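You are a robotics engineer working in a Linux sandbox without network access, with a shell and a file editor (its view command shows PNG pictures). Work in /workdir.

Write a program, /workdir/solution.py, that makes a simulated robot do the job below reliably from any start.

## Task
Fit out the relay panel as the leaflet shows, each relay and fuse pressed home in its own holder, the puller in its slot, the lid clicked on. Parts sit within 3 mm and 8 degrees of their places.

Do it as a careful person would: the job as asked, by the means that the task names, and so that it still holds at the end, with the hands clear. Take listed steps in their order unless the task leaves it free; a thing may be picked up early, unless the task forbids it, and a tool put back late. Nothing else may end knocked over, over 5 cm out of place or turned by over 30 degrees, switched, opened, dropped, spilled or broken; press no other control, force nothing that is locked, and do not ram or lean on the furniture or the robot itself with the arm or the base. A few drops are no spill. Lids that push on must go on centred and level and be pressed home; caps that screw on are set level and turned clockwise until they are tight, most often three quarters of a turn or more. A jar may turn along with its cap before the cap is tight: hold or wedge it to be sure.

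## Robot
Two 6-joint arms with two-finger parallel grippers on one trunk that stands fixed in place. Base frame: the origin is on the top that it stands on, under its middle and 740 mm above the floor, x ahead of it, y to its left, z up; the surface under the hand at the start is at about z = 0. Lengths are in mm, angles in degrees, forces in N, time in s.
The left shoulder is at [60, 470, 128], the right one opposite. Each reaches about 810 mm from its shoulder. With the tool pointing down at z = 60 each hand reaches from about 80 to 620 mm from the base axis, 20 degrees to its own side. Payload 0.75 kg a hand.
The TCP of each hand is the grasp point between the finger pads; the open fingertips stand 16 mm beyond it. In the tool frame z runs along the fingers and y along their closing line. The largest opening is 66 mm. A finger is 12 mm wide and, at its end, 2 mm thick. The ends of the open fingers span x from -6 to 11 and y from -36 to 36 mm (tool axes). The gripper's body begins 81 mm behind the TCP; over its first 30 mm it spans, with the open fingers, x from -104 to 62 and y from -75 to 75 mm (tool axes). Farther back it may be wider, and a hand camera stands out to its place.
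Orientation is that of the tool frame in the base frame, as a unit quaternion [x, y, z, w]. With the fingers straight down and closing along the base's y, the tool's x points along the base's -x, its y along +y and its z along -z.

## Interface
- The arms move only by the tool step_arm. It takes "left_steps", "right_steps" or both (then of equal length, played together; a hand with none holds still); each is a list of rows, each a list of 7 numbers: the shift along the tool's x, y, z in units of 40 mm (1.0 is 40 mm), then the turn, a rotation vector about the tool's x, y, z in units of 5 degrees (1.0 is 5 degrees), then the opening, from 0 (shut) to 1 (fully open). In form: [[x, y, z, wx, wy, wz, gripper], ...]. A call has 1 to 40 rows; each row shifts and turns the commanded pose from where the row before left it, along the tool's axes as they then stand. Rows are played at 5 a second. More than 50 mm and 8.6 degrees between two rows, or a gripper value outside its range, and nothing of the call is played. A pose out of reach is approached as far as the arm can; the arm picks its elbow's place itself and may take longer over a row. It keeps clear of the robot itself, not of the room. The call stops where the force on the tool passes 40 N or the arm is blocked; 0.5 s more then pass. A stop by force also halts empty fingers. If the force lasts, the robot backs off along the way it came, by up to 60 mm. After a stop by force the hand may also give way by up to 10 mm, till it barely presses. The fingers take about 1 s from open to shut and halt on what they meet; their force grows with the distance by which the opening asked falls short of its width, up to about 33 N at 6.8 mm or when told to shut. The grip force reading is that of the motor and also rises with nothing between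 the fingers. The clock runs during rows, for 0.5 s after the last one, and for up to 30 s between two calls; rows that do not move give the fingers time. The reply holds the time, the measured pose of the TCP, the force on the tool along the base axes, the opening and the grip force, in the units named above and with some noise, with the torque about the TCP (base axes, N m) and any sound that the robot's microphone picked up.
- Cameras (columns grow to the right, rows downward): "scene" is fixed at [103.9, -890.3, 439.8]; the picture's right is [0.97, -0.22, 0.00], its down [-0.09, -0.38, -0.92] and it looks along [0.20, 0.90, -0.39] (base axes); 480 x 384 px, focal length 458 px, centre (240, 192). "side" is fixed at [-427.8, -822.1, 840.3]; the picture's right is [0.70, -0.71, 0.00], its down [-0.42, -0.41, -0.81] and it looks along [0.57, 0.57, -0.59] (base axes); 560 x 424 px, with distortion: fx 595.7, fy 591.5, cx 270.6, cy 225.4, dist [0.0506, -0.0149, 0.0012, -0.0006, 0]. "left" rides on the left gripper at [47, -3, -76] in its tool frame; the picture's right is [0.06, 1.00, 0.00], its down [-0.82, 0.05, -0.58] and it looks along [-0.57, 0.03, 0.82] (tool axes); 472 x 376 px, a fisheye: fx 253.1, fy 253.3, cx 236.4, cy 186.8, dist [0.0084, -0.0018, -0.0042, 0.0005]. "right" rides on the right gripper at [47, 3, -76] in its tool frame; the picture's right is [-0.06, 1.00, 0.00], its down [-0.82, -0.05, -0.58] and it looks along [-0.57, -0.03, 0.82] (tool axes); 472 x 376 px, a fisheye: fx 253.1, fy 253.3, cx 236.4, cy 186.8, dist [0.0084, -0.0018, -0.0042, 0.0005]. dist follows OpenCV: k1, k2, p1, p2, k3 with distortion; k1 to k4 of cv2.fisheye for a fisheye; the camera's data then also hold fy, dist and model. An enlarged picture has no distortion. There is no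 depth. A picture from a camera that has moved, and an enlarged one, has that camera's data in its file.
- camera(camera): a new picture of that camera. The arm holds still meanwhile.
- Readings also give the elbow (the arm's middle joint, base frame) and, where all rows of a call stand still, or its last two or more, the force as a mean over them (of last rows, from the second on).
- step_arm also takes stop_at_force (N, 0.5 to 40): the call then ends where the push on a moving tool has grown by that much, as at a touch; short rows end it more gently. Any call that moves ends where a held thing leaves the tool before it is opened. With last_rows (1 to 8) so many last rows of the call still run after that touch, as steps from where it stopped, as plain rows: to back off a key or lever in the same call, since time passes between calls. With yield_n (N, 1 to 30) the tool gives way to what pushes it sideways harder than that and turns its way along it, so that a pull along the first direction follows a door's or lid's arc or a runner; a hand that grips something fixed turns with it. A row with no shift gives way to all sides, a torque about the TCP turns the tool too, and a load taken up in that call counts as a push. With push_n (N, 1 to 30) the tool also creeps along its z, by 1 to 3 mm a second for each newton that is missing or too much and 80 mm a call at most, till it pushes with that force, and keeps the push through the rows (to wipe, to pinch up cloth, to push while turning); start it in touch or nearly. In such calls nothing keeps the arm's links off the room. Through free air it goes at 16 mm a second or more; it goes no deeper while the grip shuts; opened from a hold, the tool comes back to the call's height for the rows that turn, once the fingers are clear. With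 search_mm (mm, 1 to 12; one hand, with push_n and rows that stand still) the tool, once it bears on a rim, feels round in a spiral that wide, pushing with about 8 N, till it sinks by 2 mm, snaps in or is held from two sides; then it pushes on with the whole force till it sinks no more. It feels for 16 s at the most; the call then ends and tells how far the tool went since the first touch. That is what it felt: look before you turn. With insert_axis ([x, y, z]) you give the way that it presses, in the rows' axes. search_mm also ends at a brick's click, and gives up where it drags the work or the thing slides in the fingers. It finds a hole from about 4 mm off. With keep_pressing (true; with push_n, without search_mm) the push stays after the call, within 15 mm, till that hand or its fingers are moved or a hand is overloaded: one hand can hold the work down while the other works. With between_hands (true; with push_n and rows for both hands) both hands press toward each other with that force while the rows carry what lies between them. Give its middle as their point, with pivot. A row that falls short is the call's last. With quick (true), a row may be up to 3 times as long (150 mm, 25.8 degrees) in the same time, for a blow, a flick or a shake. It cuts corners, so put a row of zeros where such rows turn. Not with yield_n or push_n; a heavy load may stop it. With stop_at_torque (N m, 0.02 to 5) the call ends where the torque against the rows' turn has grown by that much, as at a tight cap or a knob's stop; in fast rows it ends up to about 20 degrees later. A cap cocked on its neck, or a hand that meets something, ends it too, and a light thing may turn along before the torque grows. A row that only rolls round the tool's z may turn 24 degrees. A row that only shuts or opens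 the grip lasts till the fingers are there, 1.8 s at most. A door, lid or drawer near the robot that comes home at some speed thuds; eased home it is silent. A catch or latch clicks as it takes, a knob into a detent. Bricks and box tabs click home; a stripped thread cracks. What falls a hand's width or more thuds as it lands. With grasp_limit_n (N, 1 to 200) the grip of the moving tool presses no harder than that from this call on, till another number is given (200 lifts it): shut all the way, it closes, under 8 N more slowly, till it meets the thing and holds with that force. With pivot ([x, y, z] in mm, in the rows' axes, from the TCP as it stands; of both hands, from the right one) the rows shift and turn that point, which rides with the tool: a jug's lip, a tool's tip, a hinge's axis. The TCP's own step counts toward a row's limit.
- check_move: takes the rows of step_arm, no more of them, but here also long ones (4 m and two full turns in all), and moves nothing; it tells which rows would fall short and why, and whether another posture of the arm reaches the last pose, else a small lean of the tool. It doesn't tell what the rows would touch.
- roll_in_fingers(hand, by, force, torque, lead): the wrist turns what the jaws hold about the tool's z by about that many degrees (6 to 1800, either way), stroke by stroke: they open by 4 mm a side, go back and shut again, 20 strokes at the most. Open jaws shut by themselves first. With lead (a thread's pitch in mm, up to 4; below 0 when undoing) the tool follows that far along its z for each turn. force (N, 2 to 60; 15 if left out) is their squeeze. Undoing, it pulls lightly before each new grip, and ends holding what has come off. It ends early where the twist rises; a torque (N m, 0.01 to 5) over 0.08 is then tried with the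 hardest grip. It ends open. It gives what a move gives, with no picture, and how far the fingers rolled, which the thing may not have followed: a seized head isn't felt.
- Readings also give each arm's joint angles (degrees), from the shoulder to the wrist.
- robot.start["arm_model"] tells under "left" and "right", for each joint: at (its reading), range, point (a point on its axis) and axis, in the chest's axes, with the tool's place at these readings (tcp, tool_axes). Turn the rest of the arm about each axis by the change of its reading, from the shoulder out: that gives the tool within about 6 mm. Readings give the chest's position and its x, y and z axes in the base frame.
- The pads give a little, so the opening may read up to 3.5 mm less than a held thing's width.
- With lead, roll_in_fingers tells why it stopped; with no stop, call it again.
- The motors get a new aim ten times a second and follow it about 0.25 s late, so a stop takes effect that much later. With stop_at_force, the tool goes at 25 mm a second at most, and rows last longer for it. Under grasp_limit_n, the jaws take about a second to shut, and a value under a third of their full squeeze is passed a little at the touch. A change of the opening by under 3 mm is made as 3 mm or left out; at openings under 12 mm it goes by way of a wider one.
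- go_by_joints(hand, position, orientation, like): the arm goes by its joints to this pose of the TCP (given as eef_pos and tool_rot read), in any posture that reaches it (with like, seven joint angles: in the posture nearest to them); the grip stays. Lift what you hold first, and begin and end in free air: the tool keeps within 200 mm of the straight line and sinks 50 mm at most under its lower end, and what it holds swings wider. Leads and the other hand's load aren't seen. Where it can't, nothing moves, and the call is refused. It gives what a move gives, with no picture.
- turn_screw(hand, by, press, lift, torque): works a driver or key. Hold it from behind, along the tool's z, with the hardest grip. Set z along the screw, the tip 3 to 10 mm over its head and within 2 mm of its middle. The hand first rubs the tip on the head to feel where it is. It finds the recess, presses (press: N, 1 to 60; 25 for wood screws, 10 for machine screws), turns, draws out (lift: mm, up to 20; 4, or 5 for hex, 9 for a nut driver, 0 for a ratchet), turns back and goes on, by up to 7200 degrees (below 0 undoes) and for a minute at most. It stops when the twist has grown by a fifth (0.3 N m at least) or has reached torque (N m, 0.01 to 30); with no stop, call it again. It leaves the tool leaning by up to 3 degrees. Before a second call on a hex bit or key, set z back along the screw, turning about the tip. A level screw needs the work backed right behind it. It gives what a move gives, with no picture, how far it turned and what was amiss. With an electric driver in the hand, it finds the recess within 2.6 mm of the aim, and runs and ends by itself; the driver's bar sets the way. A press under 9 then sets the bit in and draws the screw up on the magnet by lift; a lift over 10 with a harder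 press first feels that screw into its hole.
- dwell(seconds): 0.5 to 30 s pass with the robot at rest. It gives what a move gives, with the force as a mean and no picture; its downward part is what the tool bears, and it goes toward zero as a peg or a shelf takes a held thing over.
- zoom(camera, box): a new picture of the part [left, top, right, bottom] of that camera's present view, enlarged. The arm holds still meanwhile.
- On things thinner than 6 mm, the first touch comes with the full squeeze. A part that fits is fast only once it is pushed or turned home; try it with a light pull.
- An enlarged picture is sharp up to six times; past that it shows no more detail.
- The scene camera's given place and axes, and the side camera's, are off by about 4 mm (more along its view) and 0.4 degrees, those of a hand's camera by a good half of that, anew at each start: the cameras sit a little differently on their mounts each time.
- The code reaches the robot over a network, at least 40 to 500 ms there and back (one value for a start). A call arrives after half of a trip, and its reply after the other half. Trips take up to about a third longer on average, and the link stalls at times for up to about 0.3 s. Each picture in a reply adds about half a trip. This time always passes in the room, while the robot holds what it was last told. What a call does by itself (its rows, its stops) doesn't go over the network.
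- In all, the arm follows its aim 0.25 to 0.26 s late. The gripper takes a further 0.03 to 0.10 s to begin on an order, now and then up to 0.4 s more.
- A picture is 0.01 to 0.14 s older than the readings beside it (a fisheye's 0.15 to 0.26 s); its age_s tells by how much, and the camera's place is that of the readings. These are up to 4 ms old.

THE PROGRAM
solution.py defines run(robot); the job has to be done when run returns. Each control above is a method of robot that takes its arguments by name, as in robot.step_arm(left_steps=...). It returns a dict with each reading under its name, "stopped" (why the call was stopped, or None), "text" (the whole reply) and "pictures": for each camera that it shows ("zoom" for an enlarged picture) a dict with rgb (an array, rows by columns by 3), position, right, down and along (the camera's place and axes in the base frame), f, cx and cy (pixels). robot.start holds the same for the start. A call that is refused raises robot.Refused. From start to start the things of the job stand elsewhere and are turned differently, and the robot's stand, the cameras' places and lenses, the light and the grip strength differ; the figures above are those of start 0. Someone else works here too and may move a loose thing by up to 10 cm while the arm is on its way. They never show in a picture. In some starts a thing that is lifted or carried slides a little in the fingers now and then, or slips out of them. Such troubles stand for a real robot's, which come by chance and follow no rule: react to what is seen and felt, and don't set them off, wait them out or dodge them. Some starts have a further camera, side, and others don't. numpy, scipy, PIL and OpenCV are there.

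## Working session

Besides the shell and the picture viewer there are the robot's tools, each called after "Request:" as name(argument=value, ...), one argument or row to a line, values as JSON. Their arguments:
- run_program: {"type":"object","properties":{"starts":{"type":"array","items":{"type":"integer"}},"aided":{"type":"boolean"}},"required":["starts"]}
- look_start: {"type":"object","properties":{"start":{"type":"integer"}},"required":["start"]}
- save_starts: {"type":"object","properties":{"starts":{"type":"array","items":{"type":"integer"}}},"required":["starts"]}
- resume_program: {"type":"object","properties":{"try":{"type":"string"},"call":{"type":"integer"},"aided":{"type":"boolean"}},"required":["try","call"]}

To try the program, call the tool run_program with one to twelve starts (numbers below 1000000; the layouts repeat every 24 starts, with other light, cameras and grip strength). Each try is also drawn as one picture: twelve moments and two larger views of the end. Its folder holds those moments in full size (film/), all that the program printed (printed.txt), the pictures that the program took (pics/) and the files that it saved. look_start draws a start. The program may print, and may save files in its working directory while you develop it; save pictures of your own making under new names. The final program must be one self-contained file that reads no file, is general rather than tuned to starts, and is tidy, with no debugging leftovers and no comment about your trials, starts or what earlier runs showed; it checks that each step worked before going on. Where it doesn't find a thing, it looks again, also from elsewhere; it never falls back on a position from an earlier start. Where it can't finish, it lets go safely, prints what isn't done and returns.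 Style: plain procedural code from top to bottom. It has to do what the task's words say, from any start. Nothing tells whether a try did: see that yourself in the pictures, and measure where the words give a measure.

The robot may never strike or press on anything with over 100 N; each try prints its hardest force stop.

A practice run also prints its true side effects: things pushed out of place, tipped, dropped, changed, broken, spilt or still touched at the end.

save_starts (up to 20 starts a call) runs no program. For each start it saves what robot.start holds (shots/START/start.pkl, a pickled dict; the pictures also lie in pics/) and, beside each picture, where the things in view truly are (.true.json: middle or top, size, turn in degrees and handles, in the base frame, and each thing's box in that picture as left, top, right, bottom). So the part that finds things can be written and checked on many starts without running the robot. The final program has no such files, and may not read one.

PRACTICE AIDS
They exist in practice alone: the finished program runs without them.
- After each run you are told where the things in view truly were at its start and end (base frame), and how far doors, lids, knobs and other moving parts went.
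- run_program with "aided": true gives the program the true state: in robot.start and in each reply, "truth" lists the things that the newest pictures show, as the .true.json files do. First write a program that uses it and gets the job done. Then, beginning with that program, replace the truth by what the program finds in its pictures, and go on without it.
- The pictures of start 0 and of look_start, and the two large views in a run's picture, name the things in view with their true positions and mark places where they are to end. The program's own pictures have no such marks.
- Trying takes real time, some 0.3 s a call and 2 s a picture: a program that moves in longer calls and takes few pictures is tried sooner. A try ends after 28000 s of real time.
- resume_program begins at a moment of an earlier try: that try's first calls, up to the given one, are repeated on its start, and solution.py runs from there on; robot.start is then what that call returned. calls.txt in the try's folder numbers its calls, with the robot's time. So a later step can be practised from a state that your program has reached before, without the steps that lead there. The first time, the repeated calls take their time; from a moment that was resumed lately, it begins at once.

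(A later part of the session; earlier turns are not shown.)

```bash
cd /workdir/dev; ls; wc -l src/*; cat src/10_geom* src/20_arm*
```

```text
a1.py
a2.py
a3.py
a4.py
a5.py
a6.py
a7.py
b1.py
b2.py
b3.py
b4.py
b5.py
b6.py
b7.py
b8.py
b9.py
ba.pkl
ba.py
ba2.py
base.py
build.py
cam.py
col.py
cs.pkl
d1.py
d2.py
devlog.py
dv.py
e1.py
e10.py
e11.py
e12.py
e13.py
e14.py
e2.py
e20.py
e21.py
e22.py
e23.py
e24.py
e25.py
e26.py
e3.py
e4.py
e5.py
e6.py
e7.py
e8.py
e9.py
ed.py
fake.py
fk.py
fk21.py
foot.pkl
kin.py
lg.py
lg2.py
lg3.py
lib.py
lid0.pkl
m1.py
m10.py
m11.py
m11b.py
m12.py
m13.py
m14.py
m15.py
m16.py
m17.py
m18.py
m2.py
m3.py
m4.py
m5.py
m6.py
m7.py
m8.py
m9.py
maps.pkl
n1.py
n2.py
n3.py
n4.py
n5.py
n6.py
n7.py
o1.py
o10.py
o11.py
o2.py
o3.py
o4.py
o5.py
o6.py
o7.py
o8.py
o9.py
p2.py
r1.py
reg0.pkl
reg0.py
sm.py
src
src_ctx5
src_ctx6
src_ctx7
src_ctx9
st.pkl
stiff.py
t1.py
t1s.py
t2.py
t3.py
t3a.py
t4.py
t5.py
t6.py
t7.py
t8.py
t9.py
tr.sh
w1.py
w2.py
w3.py
w4.py
w5.py
why.py
   157 src/10_geom.py
   235 src/20_arm.py
   155 src/30_panel.py
    66 src/35_kinds.py
   212 src/40_room.py
   222 src/50_survey.py
   249 src/55_fit.py
   201 src/60_look.py
   186 src/65_plan.py
   352 src/70_insert.py
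    78 src/90_main.py
  2113 total
import cv2
import numpy as np
from scipy import ndimage
from scipy.optimize import least_squares
from scipy.spatial.transform import Rotation

# ---------------------------------------------------------------- geometry

HANDS = ("right", "left")
SIDE = {"left": 1.0, "right": -1.0}
UPPER_ARM, UPPER_BEND, FOREARM, WRIST_TO_TCP = 305.94, np.radians(11.31), 300.0, 199.75
JOINT_LOW = np.radians([-100, -102, 18, -173, 11, -173])
JOINT_HIGH = np.radians([75.7, 68, 178, 173, 124.5, 173])
JOINT_RESERVE = np.array([1.2, 3, 14, 5, 4.5, 5])
TIP = np.array([0, 0, 16.0])
LENS = np.array([47.0, 0, -76])
WRIST = np.array([0, 0, -WRIST_TO_TCP])
DOWN = np.diag([-1.0, 1, -1])
UP = np.array([0, 0, 1.0])


def rx(a):
    c, s = np.cos(a), np.sin(a)
    return np.array([[1, 0, 0], [0, c, -s], [0, s, c]])


def ry(a):
    c, s = np.cos(a), np.sin(a)
    return np.array([[c, 0, s], [0, 1, 0], [-s, 0, c]])


def rz(a):
    c, s = np.cos(a), np.sin(a)
    return np.array([[c, -s, 0], [s, c, 0], [0, 0, 1]])


def pose(R, p):
    T = np.eye(4)
    T[:3, :3], T[:3, 3] = R, p
    return T


def inv(T):
    return pose(T[:3, :3].T, -T[:3, :3].T @ T[:3, 3])


def apply(T, points):
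    return np.asarray(points, float) @ T[:3, :3].T + T[:3, 3]


def shifted(T, by):
    return pose(T[:3, :3], T[:3, 3] + by)


def twist(v):
    """The pose of a shift (mm) and a rotation vector (degrees)."""
    return pose(cv2.Rodrigues(np.radians(v[3:6]))[0], v[:3])


def twist_about(point, v):
    T = twist(v)
    return shifted(T, point - T[:3, :3] @ point)


def turn_of(R):
    """The rotation vector of R in degrees."""
    return np.degrees(cv2.Rodrigues(np.ascontiguousarray(R[:3, :3]))[0][:, 0])


def twist_of(T):
    return np.r_[T[:3, 3], turn_of(T)]


def between(A, B, share):
    turn = twist(np.r_[0, 0, 0, turn_of(A[:3, :3].T @ B[:3, :3]) * share])
    return shifted(A @ turn, (B[:3, 3] - A[:3, 3]) * share)


def tool_turn(yaw, tilt, lean=0.0):
    """Tool axes: yaw is the heading of its -x, tilt lifts the camera side, lean lifts one finger."""
    return rz(np.radians(yaw)) @ ry(np.radians(tilt)) @ rx(np.radians(lean)) @ DOWN


def shoulder(hand):
    return np.array([60, 470 * SIDE[hand], 128.0])


def chain(hand, q):
    """The joints' axes, a point on each, and the tool's pose."""
    m = -SIDE[hand]
    waist = rz(m * q[0])
    fore = waist @ ry(q[1] + q[2])
    root = shoulder(hand)
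    elbow = root + (waist @ ry(q[1] + UPPER_BEND))[:, 2] * UPPER_ARM
    wrist = elbow + fore[:, 2] * FOREARM
    rolled = fore @ rz(m * q[3])
    R = rolled @ ry(q[4]) @ rz(m * q[5])
    axes = np.array([m * UP, waist[:, 1], waist[:, 1], m * fore[:, 2], rolled[:, 1], m * R[:, 2]])
    return axes, np.array([root, root, elbow, wrist, wrist, wrist]), pose(R, wrist + R[:, 2] * WRIST_TO_TCP)


def forward(hand, q):
    return chain(hand, q)[2]


def inverse(hand, T):
    """Joint angles for the tool pose T, elbow up; NaN if it is too far."""
    m = -SIDE[hand]
    w = T[:3, 3] - T[:3, 2] * WRIST_TO_TCP - shoulder(hand)
    c = (w @ w - UPPER_ARM ** 2 - FOREARM ** 2) / (2 * UPPER_ARM * FOREARM)
    if abs(c) > 1:
        return np.full(6, np.nan)
    waist, bend = np.arctan2(w[1], w[0]), np.arccos(c)
    upper = np.arctan2(np.hypot(w[0], w[1]), w[2]) - np.arctan2(FOREARM * np.sin(bend), UPPER_ARM + FOREARM * c)
    M = (rz(waist) @ ry(upper + bend)).T @ T[:3, :3]
    return np.array([m * waist, upper - UPPER_BEND, bend + UPPER_BEND, m * np.arctan2(M[1, 2], M[0, 2]),
                     np.arccos(np.clip(M[2, 2], -1, 1)), m * np.arctan2(M[2, 1], -M[2, 0])])


def lever(hand, q, point):
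    """How a point of the tool moves with each joint (3 x 6, mm per radian)."""
    axes, roots, _ = chain(hand, q)
    return np.cross(axes, point - roots).T


def project(picture, points):
    """Pixels of points given in the camera's own frame."""
    X = np.asarray(points, float)
    k = picture.get("dist")
    if picture.get("model") == "fisheye":
        r = np.hypot(X[..., 0], X[..., 1]) + 1e-9
        t = np.arctan2(r, X[..., 2])
        t2 = t * t
        s = t * (1 + t2 * (k[0] + t2 * (k[1] + t2 * (k[2] + t2 * k[3])))) / r
        x, y = X[..., 0] * s, X[..., 1] * s
    else:
        z = np.maximum(X[..., 2], 1e-3)
        x, y = X[..., 0] / z, X[..., 1] / z
    return np.stack([picture["cx"] - 0.5 + picture["f"] * x,
                     picture["cy"] - 0.5 + picture.get("fy", picture["f"]) * y], -1)


def sample(image, pixels):
    uv = pixels.astype(np.float32)
    return cv2.remap(image, uv[..., 0], uv[..., 1], cv2.INTER_LINEAR, borderMode=cv2.BORDER_REPLICATE)


def inside(picture, pixels, margin=0):
    rows, columns = picture["rgb"].shape[:2]
    u, v = pixels[..., 0], pixels[..., 1]
    return (u >= margin) & (u <= columns - 1 - margin) & (v >= margin) & (v <= rows - 1 - margin)


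def stated_camera(picture):
    u, _, v = np.linalg.svd(np.stack([picture["right"], picture["down"], picture["along"]], 1))
    return pose(u @ v, picture["position"])


# ---------------------------------------------------------------- arms
# Poses are true ones. The errors of each arm's joints, camera mount and foot are learned from the
# panel, and each joint trails its command by a sag and a friction band that are fed forward.

STIFFNESS = np.array([110, 250, 150, 45, 75, 15.0])
ERROR_SPREAD = np.array([3, 3, 3, 3, 3, 3, 2.5, 2.5, 2.5, 0.35, 0.35, 0.35, 4, 4, 3, 0.3, 0.3, 0.01])
ARM = {}
LINK = {}


def read_pose(reply, hand):
    return pose(Rotation.from_quat(reply[hand + "_tool_rot"]).as_matrix(), reply[hand + "_eef_pos"])


def note(reply):
    for hand in HANDS:
        arm = ARM[hand]
        arm["q"] = inverse(hand, read_pose(reply, hand))
        arm["width"] = reply[hand + "_grip_width"]
        arm["force"] = np.array(reply.get(hand + "_mean force", reply[hand + "_contact_force"]))
    LINK["clock"] = reply["clock"]
    for line in reply["text"].split("\n"):
        if line.startswith("heard:"):
            LINK["heard"] += line.replace(",", " ").split()[1:]
    return reply


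def wake_arms(robot):
    LINK.update(robot=robot, heard=[])
    for hand in HANDS:
        T = read_pose(robot.start, hand)
        lens = robot.start["pictures"][hand]
        ARM[hand] = dict(bias=np.zeros(6), grip=1.0, lens=lens, camera=inv(T) @ stated_camera(lens))
        set_errors(hand, np.zeros(18))
    note(robot.start)
    for hand in HANDS:
        resync(hand)


def set_errors(hand, errors):
    ARM[hand].update(errors=errors, offsets=np.radians(errors[:6]), foot=twist_about(shoulder(hand), errors[12:]),
                     mount=twist_about(LENS, errors[6:12]) @ ARM[hand]["camera"])


def joints_for(hand, T):
    return inverse(hand, inv(ARM[hand]["foot"]) @ T) - ARM[hand]["offsets"]


def tool_at(hand, q=None):
    return ARM[hand]["foot"] @ forward(hand, (ARM[hand]["q"] if q is None else q) + ARM[hand]["offsets"])


def within_limits(q, spare=0.0):
    return bool(np.all(q > JOINT_LOW + np.radians(spare)) and np.all(q < JOINT_HIGH - np.radians(spare)))


def lag(hand, q, way):
    """How far the command has to lead the joints when they last moved the given way."""
    axes, roots, T = chain(hand, q)
    load = np.zeros(6)
    for mass, place, carried_by in ((1.0, roots[3] + 100 * T[:3, 2], 6), (0.8, roots[3], 3), (0.5, roots[2], 2)):
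        load[:carried_by] += mass * 9.81e-3 * (np.cross(axes, place - roots) @ -UP)[:carried_by]
    sag = -load * [0, 0.123, 0.107, 0.49, 0.22, 0]
    band = np.array([0.3, 0.08, 0.08, 0.13, 0.13, 0.24]) + np.abs(load) * [0, 0.072, 0.072, 0, 0, 0]
    return np.radians(sag + band * way) + ARM[hand]["bias"]


def row_between(A, B, grip):
    step = inv(A) @ B
    return [float(v) for v in (*step[:3, 3] / 40, *turn_of(step) / 5, grip)]


def lose_track(hand):
    """Guesses the arm's command from where it stands."""
    arm = ARM[hand]
    q = np.clip(arm["q"] + lag(hand, arm["q"], 0.0), JOINT_LOW, JOINT_HIGH)
    arm.update(command=forward(hand, q), known=False, aim=arm["q"], way=np.zeros(6))


def resync(hand):
    """Makes the arm's command known by giving it an absolute one at the place where it stands."""
    robot, arm = LINK["robot"], ARM[hand]
    lose_track(hand)
    try:
        note(robot.go_by_joints(hand=hand, position=arm["command"][:3, 3].tolist(),
                                orientation=Rotation.from_matrix(arm["command"][:3, :3]).as_quat().tolist(),
                                like=np.degrees(np.insert(arm["q"], 2, 0)).tolist()))
    except robot.Refused:
        say("REFUSED resync")  # dev
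        return
    arm["known"] = True


def play(hand, commands, rest=0, **options):
    """Sends commanded poses as rows; tells whether all were played."""
    robot, arm = LINK["robot"], ARM[hand]
    commands = list(commands) + [commands[-1] if len(commands) else arm["command"]] * rest
    for first in range(0, len(commands), 40):
        part = [arm["command"]] + commands[first:first + 40]
        rows = [row_between(A, B, arm["grip"]) for A, B in zip(part, part[1:])]
        try:
            reply = note(robot.step_arm(**{hand + "_steps": rows}, **options))
        except robot.Refused:
            say("REFUSED", traceback.format_exc()[-200:])  # dev
            return False
        arm["command"] = part[-1]
        if reply["stopped"] or "out of reach" in reply["text"]:
            lose_track(hand)
            if reply["stopped"]:
                arm["command"] = read_pose(reply, hand)
            return False
    return True


def follow(hand, path, rest=1, free=True, push=None, **options):
    """Runs along joint angles, one row each. In free air the lag that is left over is learned."""
    arm = ARM[hand]
    if not np.all(np.isfinite(path)):
        return False
    commands = []
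    last = arm["q"] if free else arm["aim"]
    for k, q in enumerate(path):
        moved = np.abs(q - last) > np.radians(0.03)
        arm["way"] = np.where(moved, np.sign(q - last), arm["way"])
        last = np.where(moved, q, last)
        extra = 0.0 if push is None else push * (k + 1) / len(path)
        commands.append(forward(hand, q + lag(hand, q, arm["way"]) + extra))
    arm["aim"] = path[-1]
    smooth, previous = [], arm["command"]
    for T in commands:
        step = inv(previous) @ T
        count = int(max(np.linalg.norm(step[:3, 3]) / 49, np.linalg.norm(turn_of(step)) / 8.5)) + 1
        smooth += [between(previous, T, (i + 1) / count) for i in range(count)]
        previous = T
    done = play(hand, smooth, rest, **options)
    if done and free:
        arm["bias"] = np.clip(arm["bias"] + 0.25 * (path[-1] - arm["q"]), -0.01, 0.01)
    return done


def relax(hand):
    """Commands the arm to where it stands, so that it presses on nothing."""
    for _ in range(2):
        ARM[hand].update(aim=ARM[hand]["q"], way=np.zeros(6))
        follow(hand, [ARM[hand]["q"]], free=False)


def joint_path(hand, start, goal, step=36.0, turn=6.8):
    """Rows along a straight line in joint space, slowing toward the end."""
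    shares = np.linspace(0, 1, 13)
    poses = [forward(hand, start + (goal - start) * s) for s in shares]
    rows = np.cumsum([0] + [max(np.linalg.norm(B[:3, 3] - A[:3, 3]) / step, np.linalg.norm(turn_of(inv(A) @ B)) / turn,
                                1e-6) for A, B in zip(poses, poses[1:])])
    marks = np.linspace(0, rows[-1], int(rows[-1] + 0.4) + 2)[1:]
    if rows[-1] > 1.5:
        marks = np.insert(marks, -1, marks[-1] - 0.25)
    return [start + (goal - start) * s for s in np.interp(marks, rows, shares)]


def line_path(hand, start, goal, step=15.0):
    count = int(max(np.linalg.norm(goal[:3, 3] - start[:3, 3]) / step, np.linalg.norm(turn_of(inv(start) @ goal)) / 5)) + 1
    return [joints_for(hand, between(start, goal, (i + 1) / count)) for i in range(count)]


def go_line(hand, T, step=15.0, **options):
    return follow(hand, line_path(hand, tool_at(hand), T, step), **options)


def miss(hand, T, point=TIP):
    return apply(tool_at(hand), point) - apply(T, point)


def beyond(values, slack):
    return values - np.clip(values, -slack, slack)


def nudge(hand, T, point, down, lead=0.0, slack=0.0):
    """One small step down. The wrist, which has the least friction, swings a point of the tool toward its place."""
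    command = ARM[hand]["command"]
    reach = np.radians(np.cross(command[:3, :2].T, command[:3, :3] @ (point - WRIST)))
    aside = np.clip(-0.75 * beyond(miss(hand, T, point)[:2], slack), -2, 2)
    swing = np.linalg.solve(reach[:, :2] @ reach[:, :2].T + 0.8 * np.eye(2), reach[:, :2] @ aside)
    righting = np.clip(-0.5 * beyond(turn_of(inv(T) @ tool_at(hand)), np.array([1.5, 1.5, 0.1]) + slack), -0.5, 0.5)
    command = command @ twist_about(WRIST, np.r_[0, 0, 0, swing, 0]) @ twist_about(point, np.r_[0, 0, 0, righting])
    joints = inverse(hand, shifted(command, -UP * max(down + swing @ reach[:, 2], 0))) + lead
    return bool(np.all(np.isfinite(joints))) and play(hand, [forward(hand, joints)])


def bearing(hand):
    return ARM[hand]["force"][2] > 6.5


def creep(hand, T, point, height, within, stride=3.5):
    """Lowers a point of the tool in small steps till it stands so high over its place, or bears on something."""
    for _ in range(int(abs(miss(hand, T, point)[2] - height) / stride) + 12):
        off = miss(hand, T, point)
        if off[2] - height < 0.5 and np.linalg.norm(off[:2]) < within:
            return True
        if not nudge(hand, T, point, min(0.7 * (off[2] - height), stride)) or bearing(hand):
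            return False
    return bool(np.all(np.abs(miss(hand, T, point) - UP * height) < 2.0))


def pressing(hand, q, point, force):
    """The lead of the joints that makes a point of the tool press straight down with a force."""
    return lever(hand, q, apply(forward(hand, q), point)).T @ (-UP * force) / 1000 / STIFFNESS


def set_grip(hand, opening, rest=1, **options):
    """Opens the fingers to so many mm."""
    ARM[hand]["grip"] = float(np.clip(opening / 66.0, 0, 1))
    play(hand, [], rest, **options)
    return ARM[hand]["width"]


def camera_of(picture):
    return tool_at(picture["hand"], picture["q"]) @ ARM[picture["hand"]]["mount"]


def photo(hand, target=None, span=None):
    """A picture of the hand's camera: all of it, or enlarged to so many mm around a point."""
    robot, arm = LINK["robot"], ARM[hand]
    if target is None:
        picture = robot.camera(camera=hand)["pictures"][hand]
    else:
        point = apply(inv(tool_at(hand) @ arm["mount"]), target)
        rows, columns = arm["lens"]["rgb"].shape[:2]
        half = int(np.clip(arm["lens"]["f"] * span / np.linalg.norm(point) / 2, 36, 150))
        u, v = np.clip(project(arm["lens"], point), half, [columns - half, rows - half]).astype(int).tolist()
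        picture = robot.zoom(camera=hand, box=[u - half, v - half, u + half, v + half])["pictures"]["zoom"]
    turn = stated_camera(picture)[:3, :3] @ arm["camera"][:3, :3].T
    arm["q"] = inverse(hand, pose(turn, forward(hand, arm["q"])[:3, 3]))
    return dict(picture, hand=hand, q=arm["q"], opening=arm["width"])
```

```bash
cd /workdir/dev; cat src/30_panel* src/35_kinds*
```

```text
# ---------------------------------------------------------------- the panel
# Panel frame: origin in the middle of its top, x away from the robot, y to the left.

PANEL_HEIGHT, COLLAR_HEIGHT = 34.0, 3.45
RIM = {"cube": (31.3, 31.3), "micro": (26.2, 18.6), "maxi": (12.2, 32.6), "mini": (22.2, 8.5), "puller": (11.6, 15.1)}
PRINT_X = {"cube": 17.3, "micro": 19.75, "maxi": -15.1, "mini": -55.2}

# name, kind, place on the panel, the label printed by it and that label's height and width
HOLDERS = [
    ("black relay", "cube", (38, 84), "FAN", (5.8, 14.9)),
    ("yellow relay", "cube", (38, 37), "GLOW", (5.6, 23.3)),
    ("grey relay", "cube", (38, -10), "PUMP", (5.8, 21.7)),
    ("small brown relay", "micro", (38, -51), "HORN", (4.6, 17.5)),
    ("small blue relay", "micro", (38, -88), "LAMP", (4.7, 17.9)),
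    ("large blue fuse", "maxi", (-4, 82), "60 A", (5.6, 15.0)),
    ("large orange fuse", "maxi", (-4, 36), "40 A", (5.6, 14.9)),
    ("large red fuse", "maxi", (-4, -10), "50 A", (5.6, 14.9)),
    ("large green fuse", "maxi", (-4, -56), "30 A", (5.6, 14.9)),
    ("small orange fuse", "mini", (-39, 92), "5", (5.4, 4.5)),
    ("small red fuse", "mini", (-39, 69), "10", (5.4, 7.4)),
    ("small blue fuse", "mini", (-39, 46), "15", (5.8, 7.8)),
    ("small yellow fuse", "mini", (-39, 23), "20", (5.4, 8.2)),
    ("small red fuse", "mini", (-39, 0), "10", (5.4, 7.4)),
    ("small green fuse", "mini", (-39, -23), "30", (5.2, 8.2)),
    ("small white fuse", "mini", (-39, -46), "25", (5.4, 8.2)),
    ("small blue fuse", "mini", (-39, -69), "15", (5.8, 7.8)),
    ("small purple fuse", "mini", (-39, -92), "3", (5.2, 4.5)),
    ("fuse puller", "puller", (-4, -94), "", None),
]
PANEL = {}


def mark_template(size, text, blur, cell):
    """What a holder's rim or a printed label looks like from above."""
    half = [int(np.ceil((s / 2 + (1.0 if text else 1.5)) / cell)) for s in size]
    X, Y = np.meshgrid(*[(np.arange(8 * n + 4) - 4 * n - 1.5) * cell / 4 for n in half], indexing="ij")
    if text:
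        sheet = np.zeros((120, 420), np.uint8)
        cv2.putText(sheet, text, (20, 90), cv2.FONT_HERSHEY_SIMPLEX, 3, 255, 12, cv2.LINE_AA)
        x, y, w, h = cv2.boundingRect(sheet)
        image = sample(sheet, np.stack([x + w / 2 - 0.5 + Y * w / size[1], y + h / 2 - 0.5 + X * h / size[0]], -1)) / 255
    else:
        image = np.abs(np.maximum(np.abs(X) - size[0] / 2, np.abs(Y) - size[1] / 2)) < 1.0
    image = cv2.resize(image.astype(np.float32), (2 * half[1] + 1, 2 * half[0] + 1), interpolation=cv2.INTER_AREA)
    return cv2.GaussianBlur(image, (0, 0), blur / cell, borderType=cv2.BORDER_CONSTANT)


def draw_panel():
    """Templates of the single marks, and a rough one of the whole top."""
    marks, whole = [], np.zeros((131, 221), np.float32)
    for index, (_, kind, (x, y), text, size) in enumerate(HOLDERS):
        found = [((x, y, COLLAR_HEIGHT), RIM[kind], "")]
        if text:
            found.append(((PRINT_X[kind], y + (0.0 if text[0] == "1" or kind in ("cube", "micro") else 0.2), 0), size, text))
        for place, extent, words in found:
            marks.append(dict(holder=index, place=np.array(place), text=words, image=mark_template(extent, words, 0.5, 0.25)))
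            small = mark_template(extent, words, 0.8, 1.0) * (1.0 if words else 0.5)
            i, j = round(65 - place[0]) - small.shape[0] // 2, round(110 - place[1]) - small.shape[1] // 2
            whole[i:i + small.shape[0], j:j + small.shape[1]] += small
    PANEL.update(marks=marks, whole=whole - cv2.GaussianBlur(whole, (0, 0), 3), sights=[], filled={})


def peak(scores):
    """The best score and its place, to a fraction of a cell, from the middle of the array."""
    _, best, _, (j, i) = cv2.minMaxLoc(scores)
    if not (0 < i < scores.shape[0] - 1 and 0 < j < scores.shape[1] - 1):
        return -1.0, np.zeros(2)
    fine = [0.5 * (a - b) / (a - 2 * best + b - 1e-9)
            for a, b in (scores[[i - 1, i + 1], j], scores[i, [j - 1, j + 1]])]
    return best, np.array([i, j]) + fine - (np.array(scores.shape) - 1) / 2


def plan_view(picture, image, to_camera, middle, shape, cell):
    """The image laid on a level plane: rows run along -x, columns along -y."""
    X, Y = np.meshgrid(*[-(np.arange(n) - (n - 1) / 2) * cell for n in shape], indexing="ij")
    return sample(image, project(picture, apply(to_camera, np.stack([X, Y, 0 * X], -1) + middle)))


def brightness(picture):
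    return np.sqrt(picture["rgb"].mean(2, dtype=np.float32))


def rough_panel(picture, C, reach, turns, heights):
    """Corrects a camera pose in the panel's frame by matching the whole top."""
    grey, whole = brightness(picture), PANEL["whole"]
    best = (-np.inf, C)
    for height in heights:
        for turn in turns:
            tried = twist([0, 0, height, 0, 0, turn]) @ C
            view = plan_view(picture, grey, inv(tried), (0, 0, 1), np.array(whole.shape) + 2 * reach, 1.0)
            view = np.clip(view - cv2.GaussianBlur(view, (0, 0), 3), -1, 1)
            score, place = peak(cv2.matchTemplate(view, whole, cv2.TM_CCORR))
            if score > best[0]:
                best = (score, shifted(tried, [*place, 0]))
    return best[1]


def fine_panel(picture, C, reaches=(6, 4, 2.5), spread=(25, 5), least=5):
    """Fits a camera pose in the panel's frame to the marks; gives it, how many agree, and its covariance."""
    grey, scale, first = brightness(picture), 253 / picture["f"], C
    for reach in reaches:
        to_camera, places, pixels = inv(C), [], []
        for mark in PANEL["marks"]:
            covered = not mark["text"] and mark["holder"] in PANEL["filled"]
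            if covered or not inside(picture, project(picture, apply(to_camera, mark["place"])), 5):
                continue
            view = plan_view(picture, grey, to_camera, mark["place"], np.array(mark["image"].shape) + int(8 * reach), 0.25)
            score, place = peak(cv2.matchTemplate(view, mark["image"], cv2.TM_CCOEFF_NORMED))
            if score > (0.55 if mark["text"] else 0.35):
                places.append(mark["place"])
                pixels.append(project(picture, apply(to_camera, mark["place"] - [*place * 0.25, 0])))
        if len(places) < least:
            return first, 0, None

        def misfit(v):
            seen = project(picture, apply(inv(twist(v) @ C), places))
            return np.r_[scale * (seen - pixels).ravel(), 0.25 * twist_of(twist(v) @ C @ inv(first)) / np.repeat(spread, 3)]

        fit = least_squares(misfit, np.zeros(6), loss="cauchy", f_scale=(reach / 3.2) ** 1.7, max_nfev=12)
        C = twist(fit.x) @ C
    agreed = int(np.sum(np.hypot(*fit.fun[:-6].reshape(-1, 2).T) < 0.6))
    return C, agreed, np.linalg.inv(fit.jac.T @ fit.jac + 1e-6 * np.eye(6)) * 0.25 ** 2


def sight_panel(picture, reach=0, turns=range(-6, 7, 2), least=12):
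    """The camera's pose in the panel's frame, kept for the calibration; None if the panel doesn't show."""
    C = inv(PANEL["pose"]) @ camera_of(picture)
    if reach:
        C = rough_panel(picture, C, reach, turns, (-10, 0, 10))
    C, agreed, covariance = fine_panel(picture, C)
    if agreed < least:
        return None
    whiten = np.linalg.inv(np.linalg.cholesky(covariance + np.diag([0.15] * 3 + [0.05] * 3) ** 2))
    PANEL["sights"].append(dict(hand=picture["hand"], q=picture["q"], seen=inv(C), whiten=whiten))
    return C


def calibrate():
    """Fits both arms' errors and the panel's place and turn to all sightings."""
    def misfit(v):
        PANEL["pose"] = twist([v[0], v[1], PANEL_HEIGHT, 0, 0, v[2]])
        for hand, errors in zip(HANDS, v[3:].reshape(2, -1)):
            set_errors(hand, errors)
        off = [s["whiten"] @ twist_of(inv(PANEL["pose"]) @ camera_of(s) @ s["seen"]) for s in PANEL["sights"]]
        return np.r_[np.ravel(off), v[3:] / np.tile(ERROR_SPREAD, 2)]

    v = np.r_[twist_of(PANEL["pose"])[[0, 1, 5]], ARM[HANDS[0]]["errors"], ARM[HANDS[1]]["errors"]]
    for step in range(5):
        off = misfit(v)
        if step in (0, 2):
            slopes = np.array([(misfit(v + nudge) - off) / 0.01 for nudge in 0.01 * np.eye(len(v))])
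        weight = 1 / np.hypot(1, off / 2.5) if step else 1.0
        v = v - np.linalg.solve(slopes * weight @ slopes.T, slopes @ (weight * off))
    return misfit(v)

# ---------------------------------------------------------------- the parts
# Part frame: origin under the middle of the body, z from the blades to the head, x along the blades' width.
# The lid's body is its handle, and its shell hangs where the others have blades.
#   blades  their width, how far their middles stand from the axis in x and in y, and their length
#   blob    the radius of the part's patch on the map
#   hold    the height at which the pads take it; axes: those of its axes that may lie between them
#   seat    the height of its origin over the panel's top when it is home
#   way     how far it sinks from the first touch; short: how much of that is left to the fingertips
#   held    how much of the way may be left when it is let go
#   aim     how well it is centred before it is lowered
#   probe   the force that may bear on it before it is known to have entered; push: the force after that

KINDS = {
    "cube": dict(body=(28, 28, 25), round=1.2, blades=(6.6, 7.2, 7.1, 10.2), blob=13.0, hold=12.0, axes=(0, 1),
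                 seat=0, way=10.2, short=2.0, held=5.6, aim=0.6, probe=10, push=30),
    "micro": dict(body=(23, 15.5, 25), round=1.4, blades=(6.3, 5, 2.8, 10.2), blob=11.0, hold=12.0, axes=(0, 1),
                  seat=0, way=10.2, short=2.0, held=5.6, aim=0.6, probe=10, push=30),
    "maxi": dict(body=(29.2, 8.9, 21.6), round=0.6, blades=(8.2, 8.2, 0, 12.8), blob=11.5, hold=12.0, axes=(0,),
                 seat=0, way=12.8, short=2.5, held=7.0, aim=0.6, probe=10, push=30),
    "mini": dict(body=(19.1, 5.0, 12.3), round=0.5, blades=(5.3, 4.65, 0, 6.6), blob=6.5, hold=7.5, axes=(0,),
                 seat=0, way=6.6, short=2.8, held=3.6, aim=0.55, probe=14, push=26),
    "puller": dict(body=(12, 8, 36), round=0.5, blades=(0, 0, 0, 0), blob=6.0, hold=25.0, axes=(0, 1),
                   seat=-12, way=15.45, short=0.3, held=2.5, aim=0.7, probe=8, push=10),
    "lid": dict(body=(60, 11.6, 23), round=1.0, blades=(0, 116, 67.6, 36), blob=20.0, hold=12.0, axes=(1,),
                seat=30, way=6.0, short=-1.0, held=3.3, aim=0.9, probe=10, push=30),
}
HUES = {"red": (0, 9), "orange": (15, 11), "brown": (13, 7), "yellow": (40, 12), "green": (124, 35),
        "blue": (233, 18), "purple": (272, 20), "wood": (26, 9)}
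PAD = np.array([3.2, 0, 12.5])


def lattice(xs, ys, zs):
    return np.stack(np.meshgrid(xs, ys, zs, indexing="ij"), -1).reshape(-1, 3).astype(float)


def colour_of(name):
    return {"fuse puller": "white", "lid": "red"}.get(name) or name.split()[-2]


def blade_block(kind):
    width, x, y, length = KINDS[kind]["blades"]
    return x + width / 2, y + 0.4, length


def body_corners(kind):
    w, t, body = KINDS[kind]["body"]
    return lattice([-w / 2, w / 2], [-t / 2, t / 2], [0, body])


def part_points(kind):
    (w, t, body), (x, y, length) = KINDS[kind]["body"], blade_block(kind)
    xs, ys = [np.linspace(-half, half, int(half / 12) + 2) for half in (x, y)]
    return np.concatenate([lattice([-w / 2, 0, w / 2], [-t / 2, t / 2], [0, body]), lattice(xs, ys, [-length, 0])])


def middle_of(kind, T):
    return apply(T, UP * KINDS[kind]["body"][2] / 2)


def holder_pose(index, half_turns=0):
    """The pose of a part that is home; no index means the lid."""
    kind, place = ("lid", (0, 0)) if index is None else HOLDERS[index][1:3]
    turn = np.pi * (half_turns + 0.5 * (kind not in ("micro", "mini")))
    return PANEL["pose"] @ pose(rz(turn), [*place, KINDS[kind]["seat"]])
```

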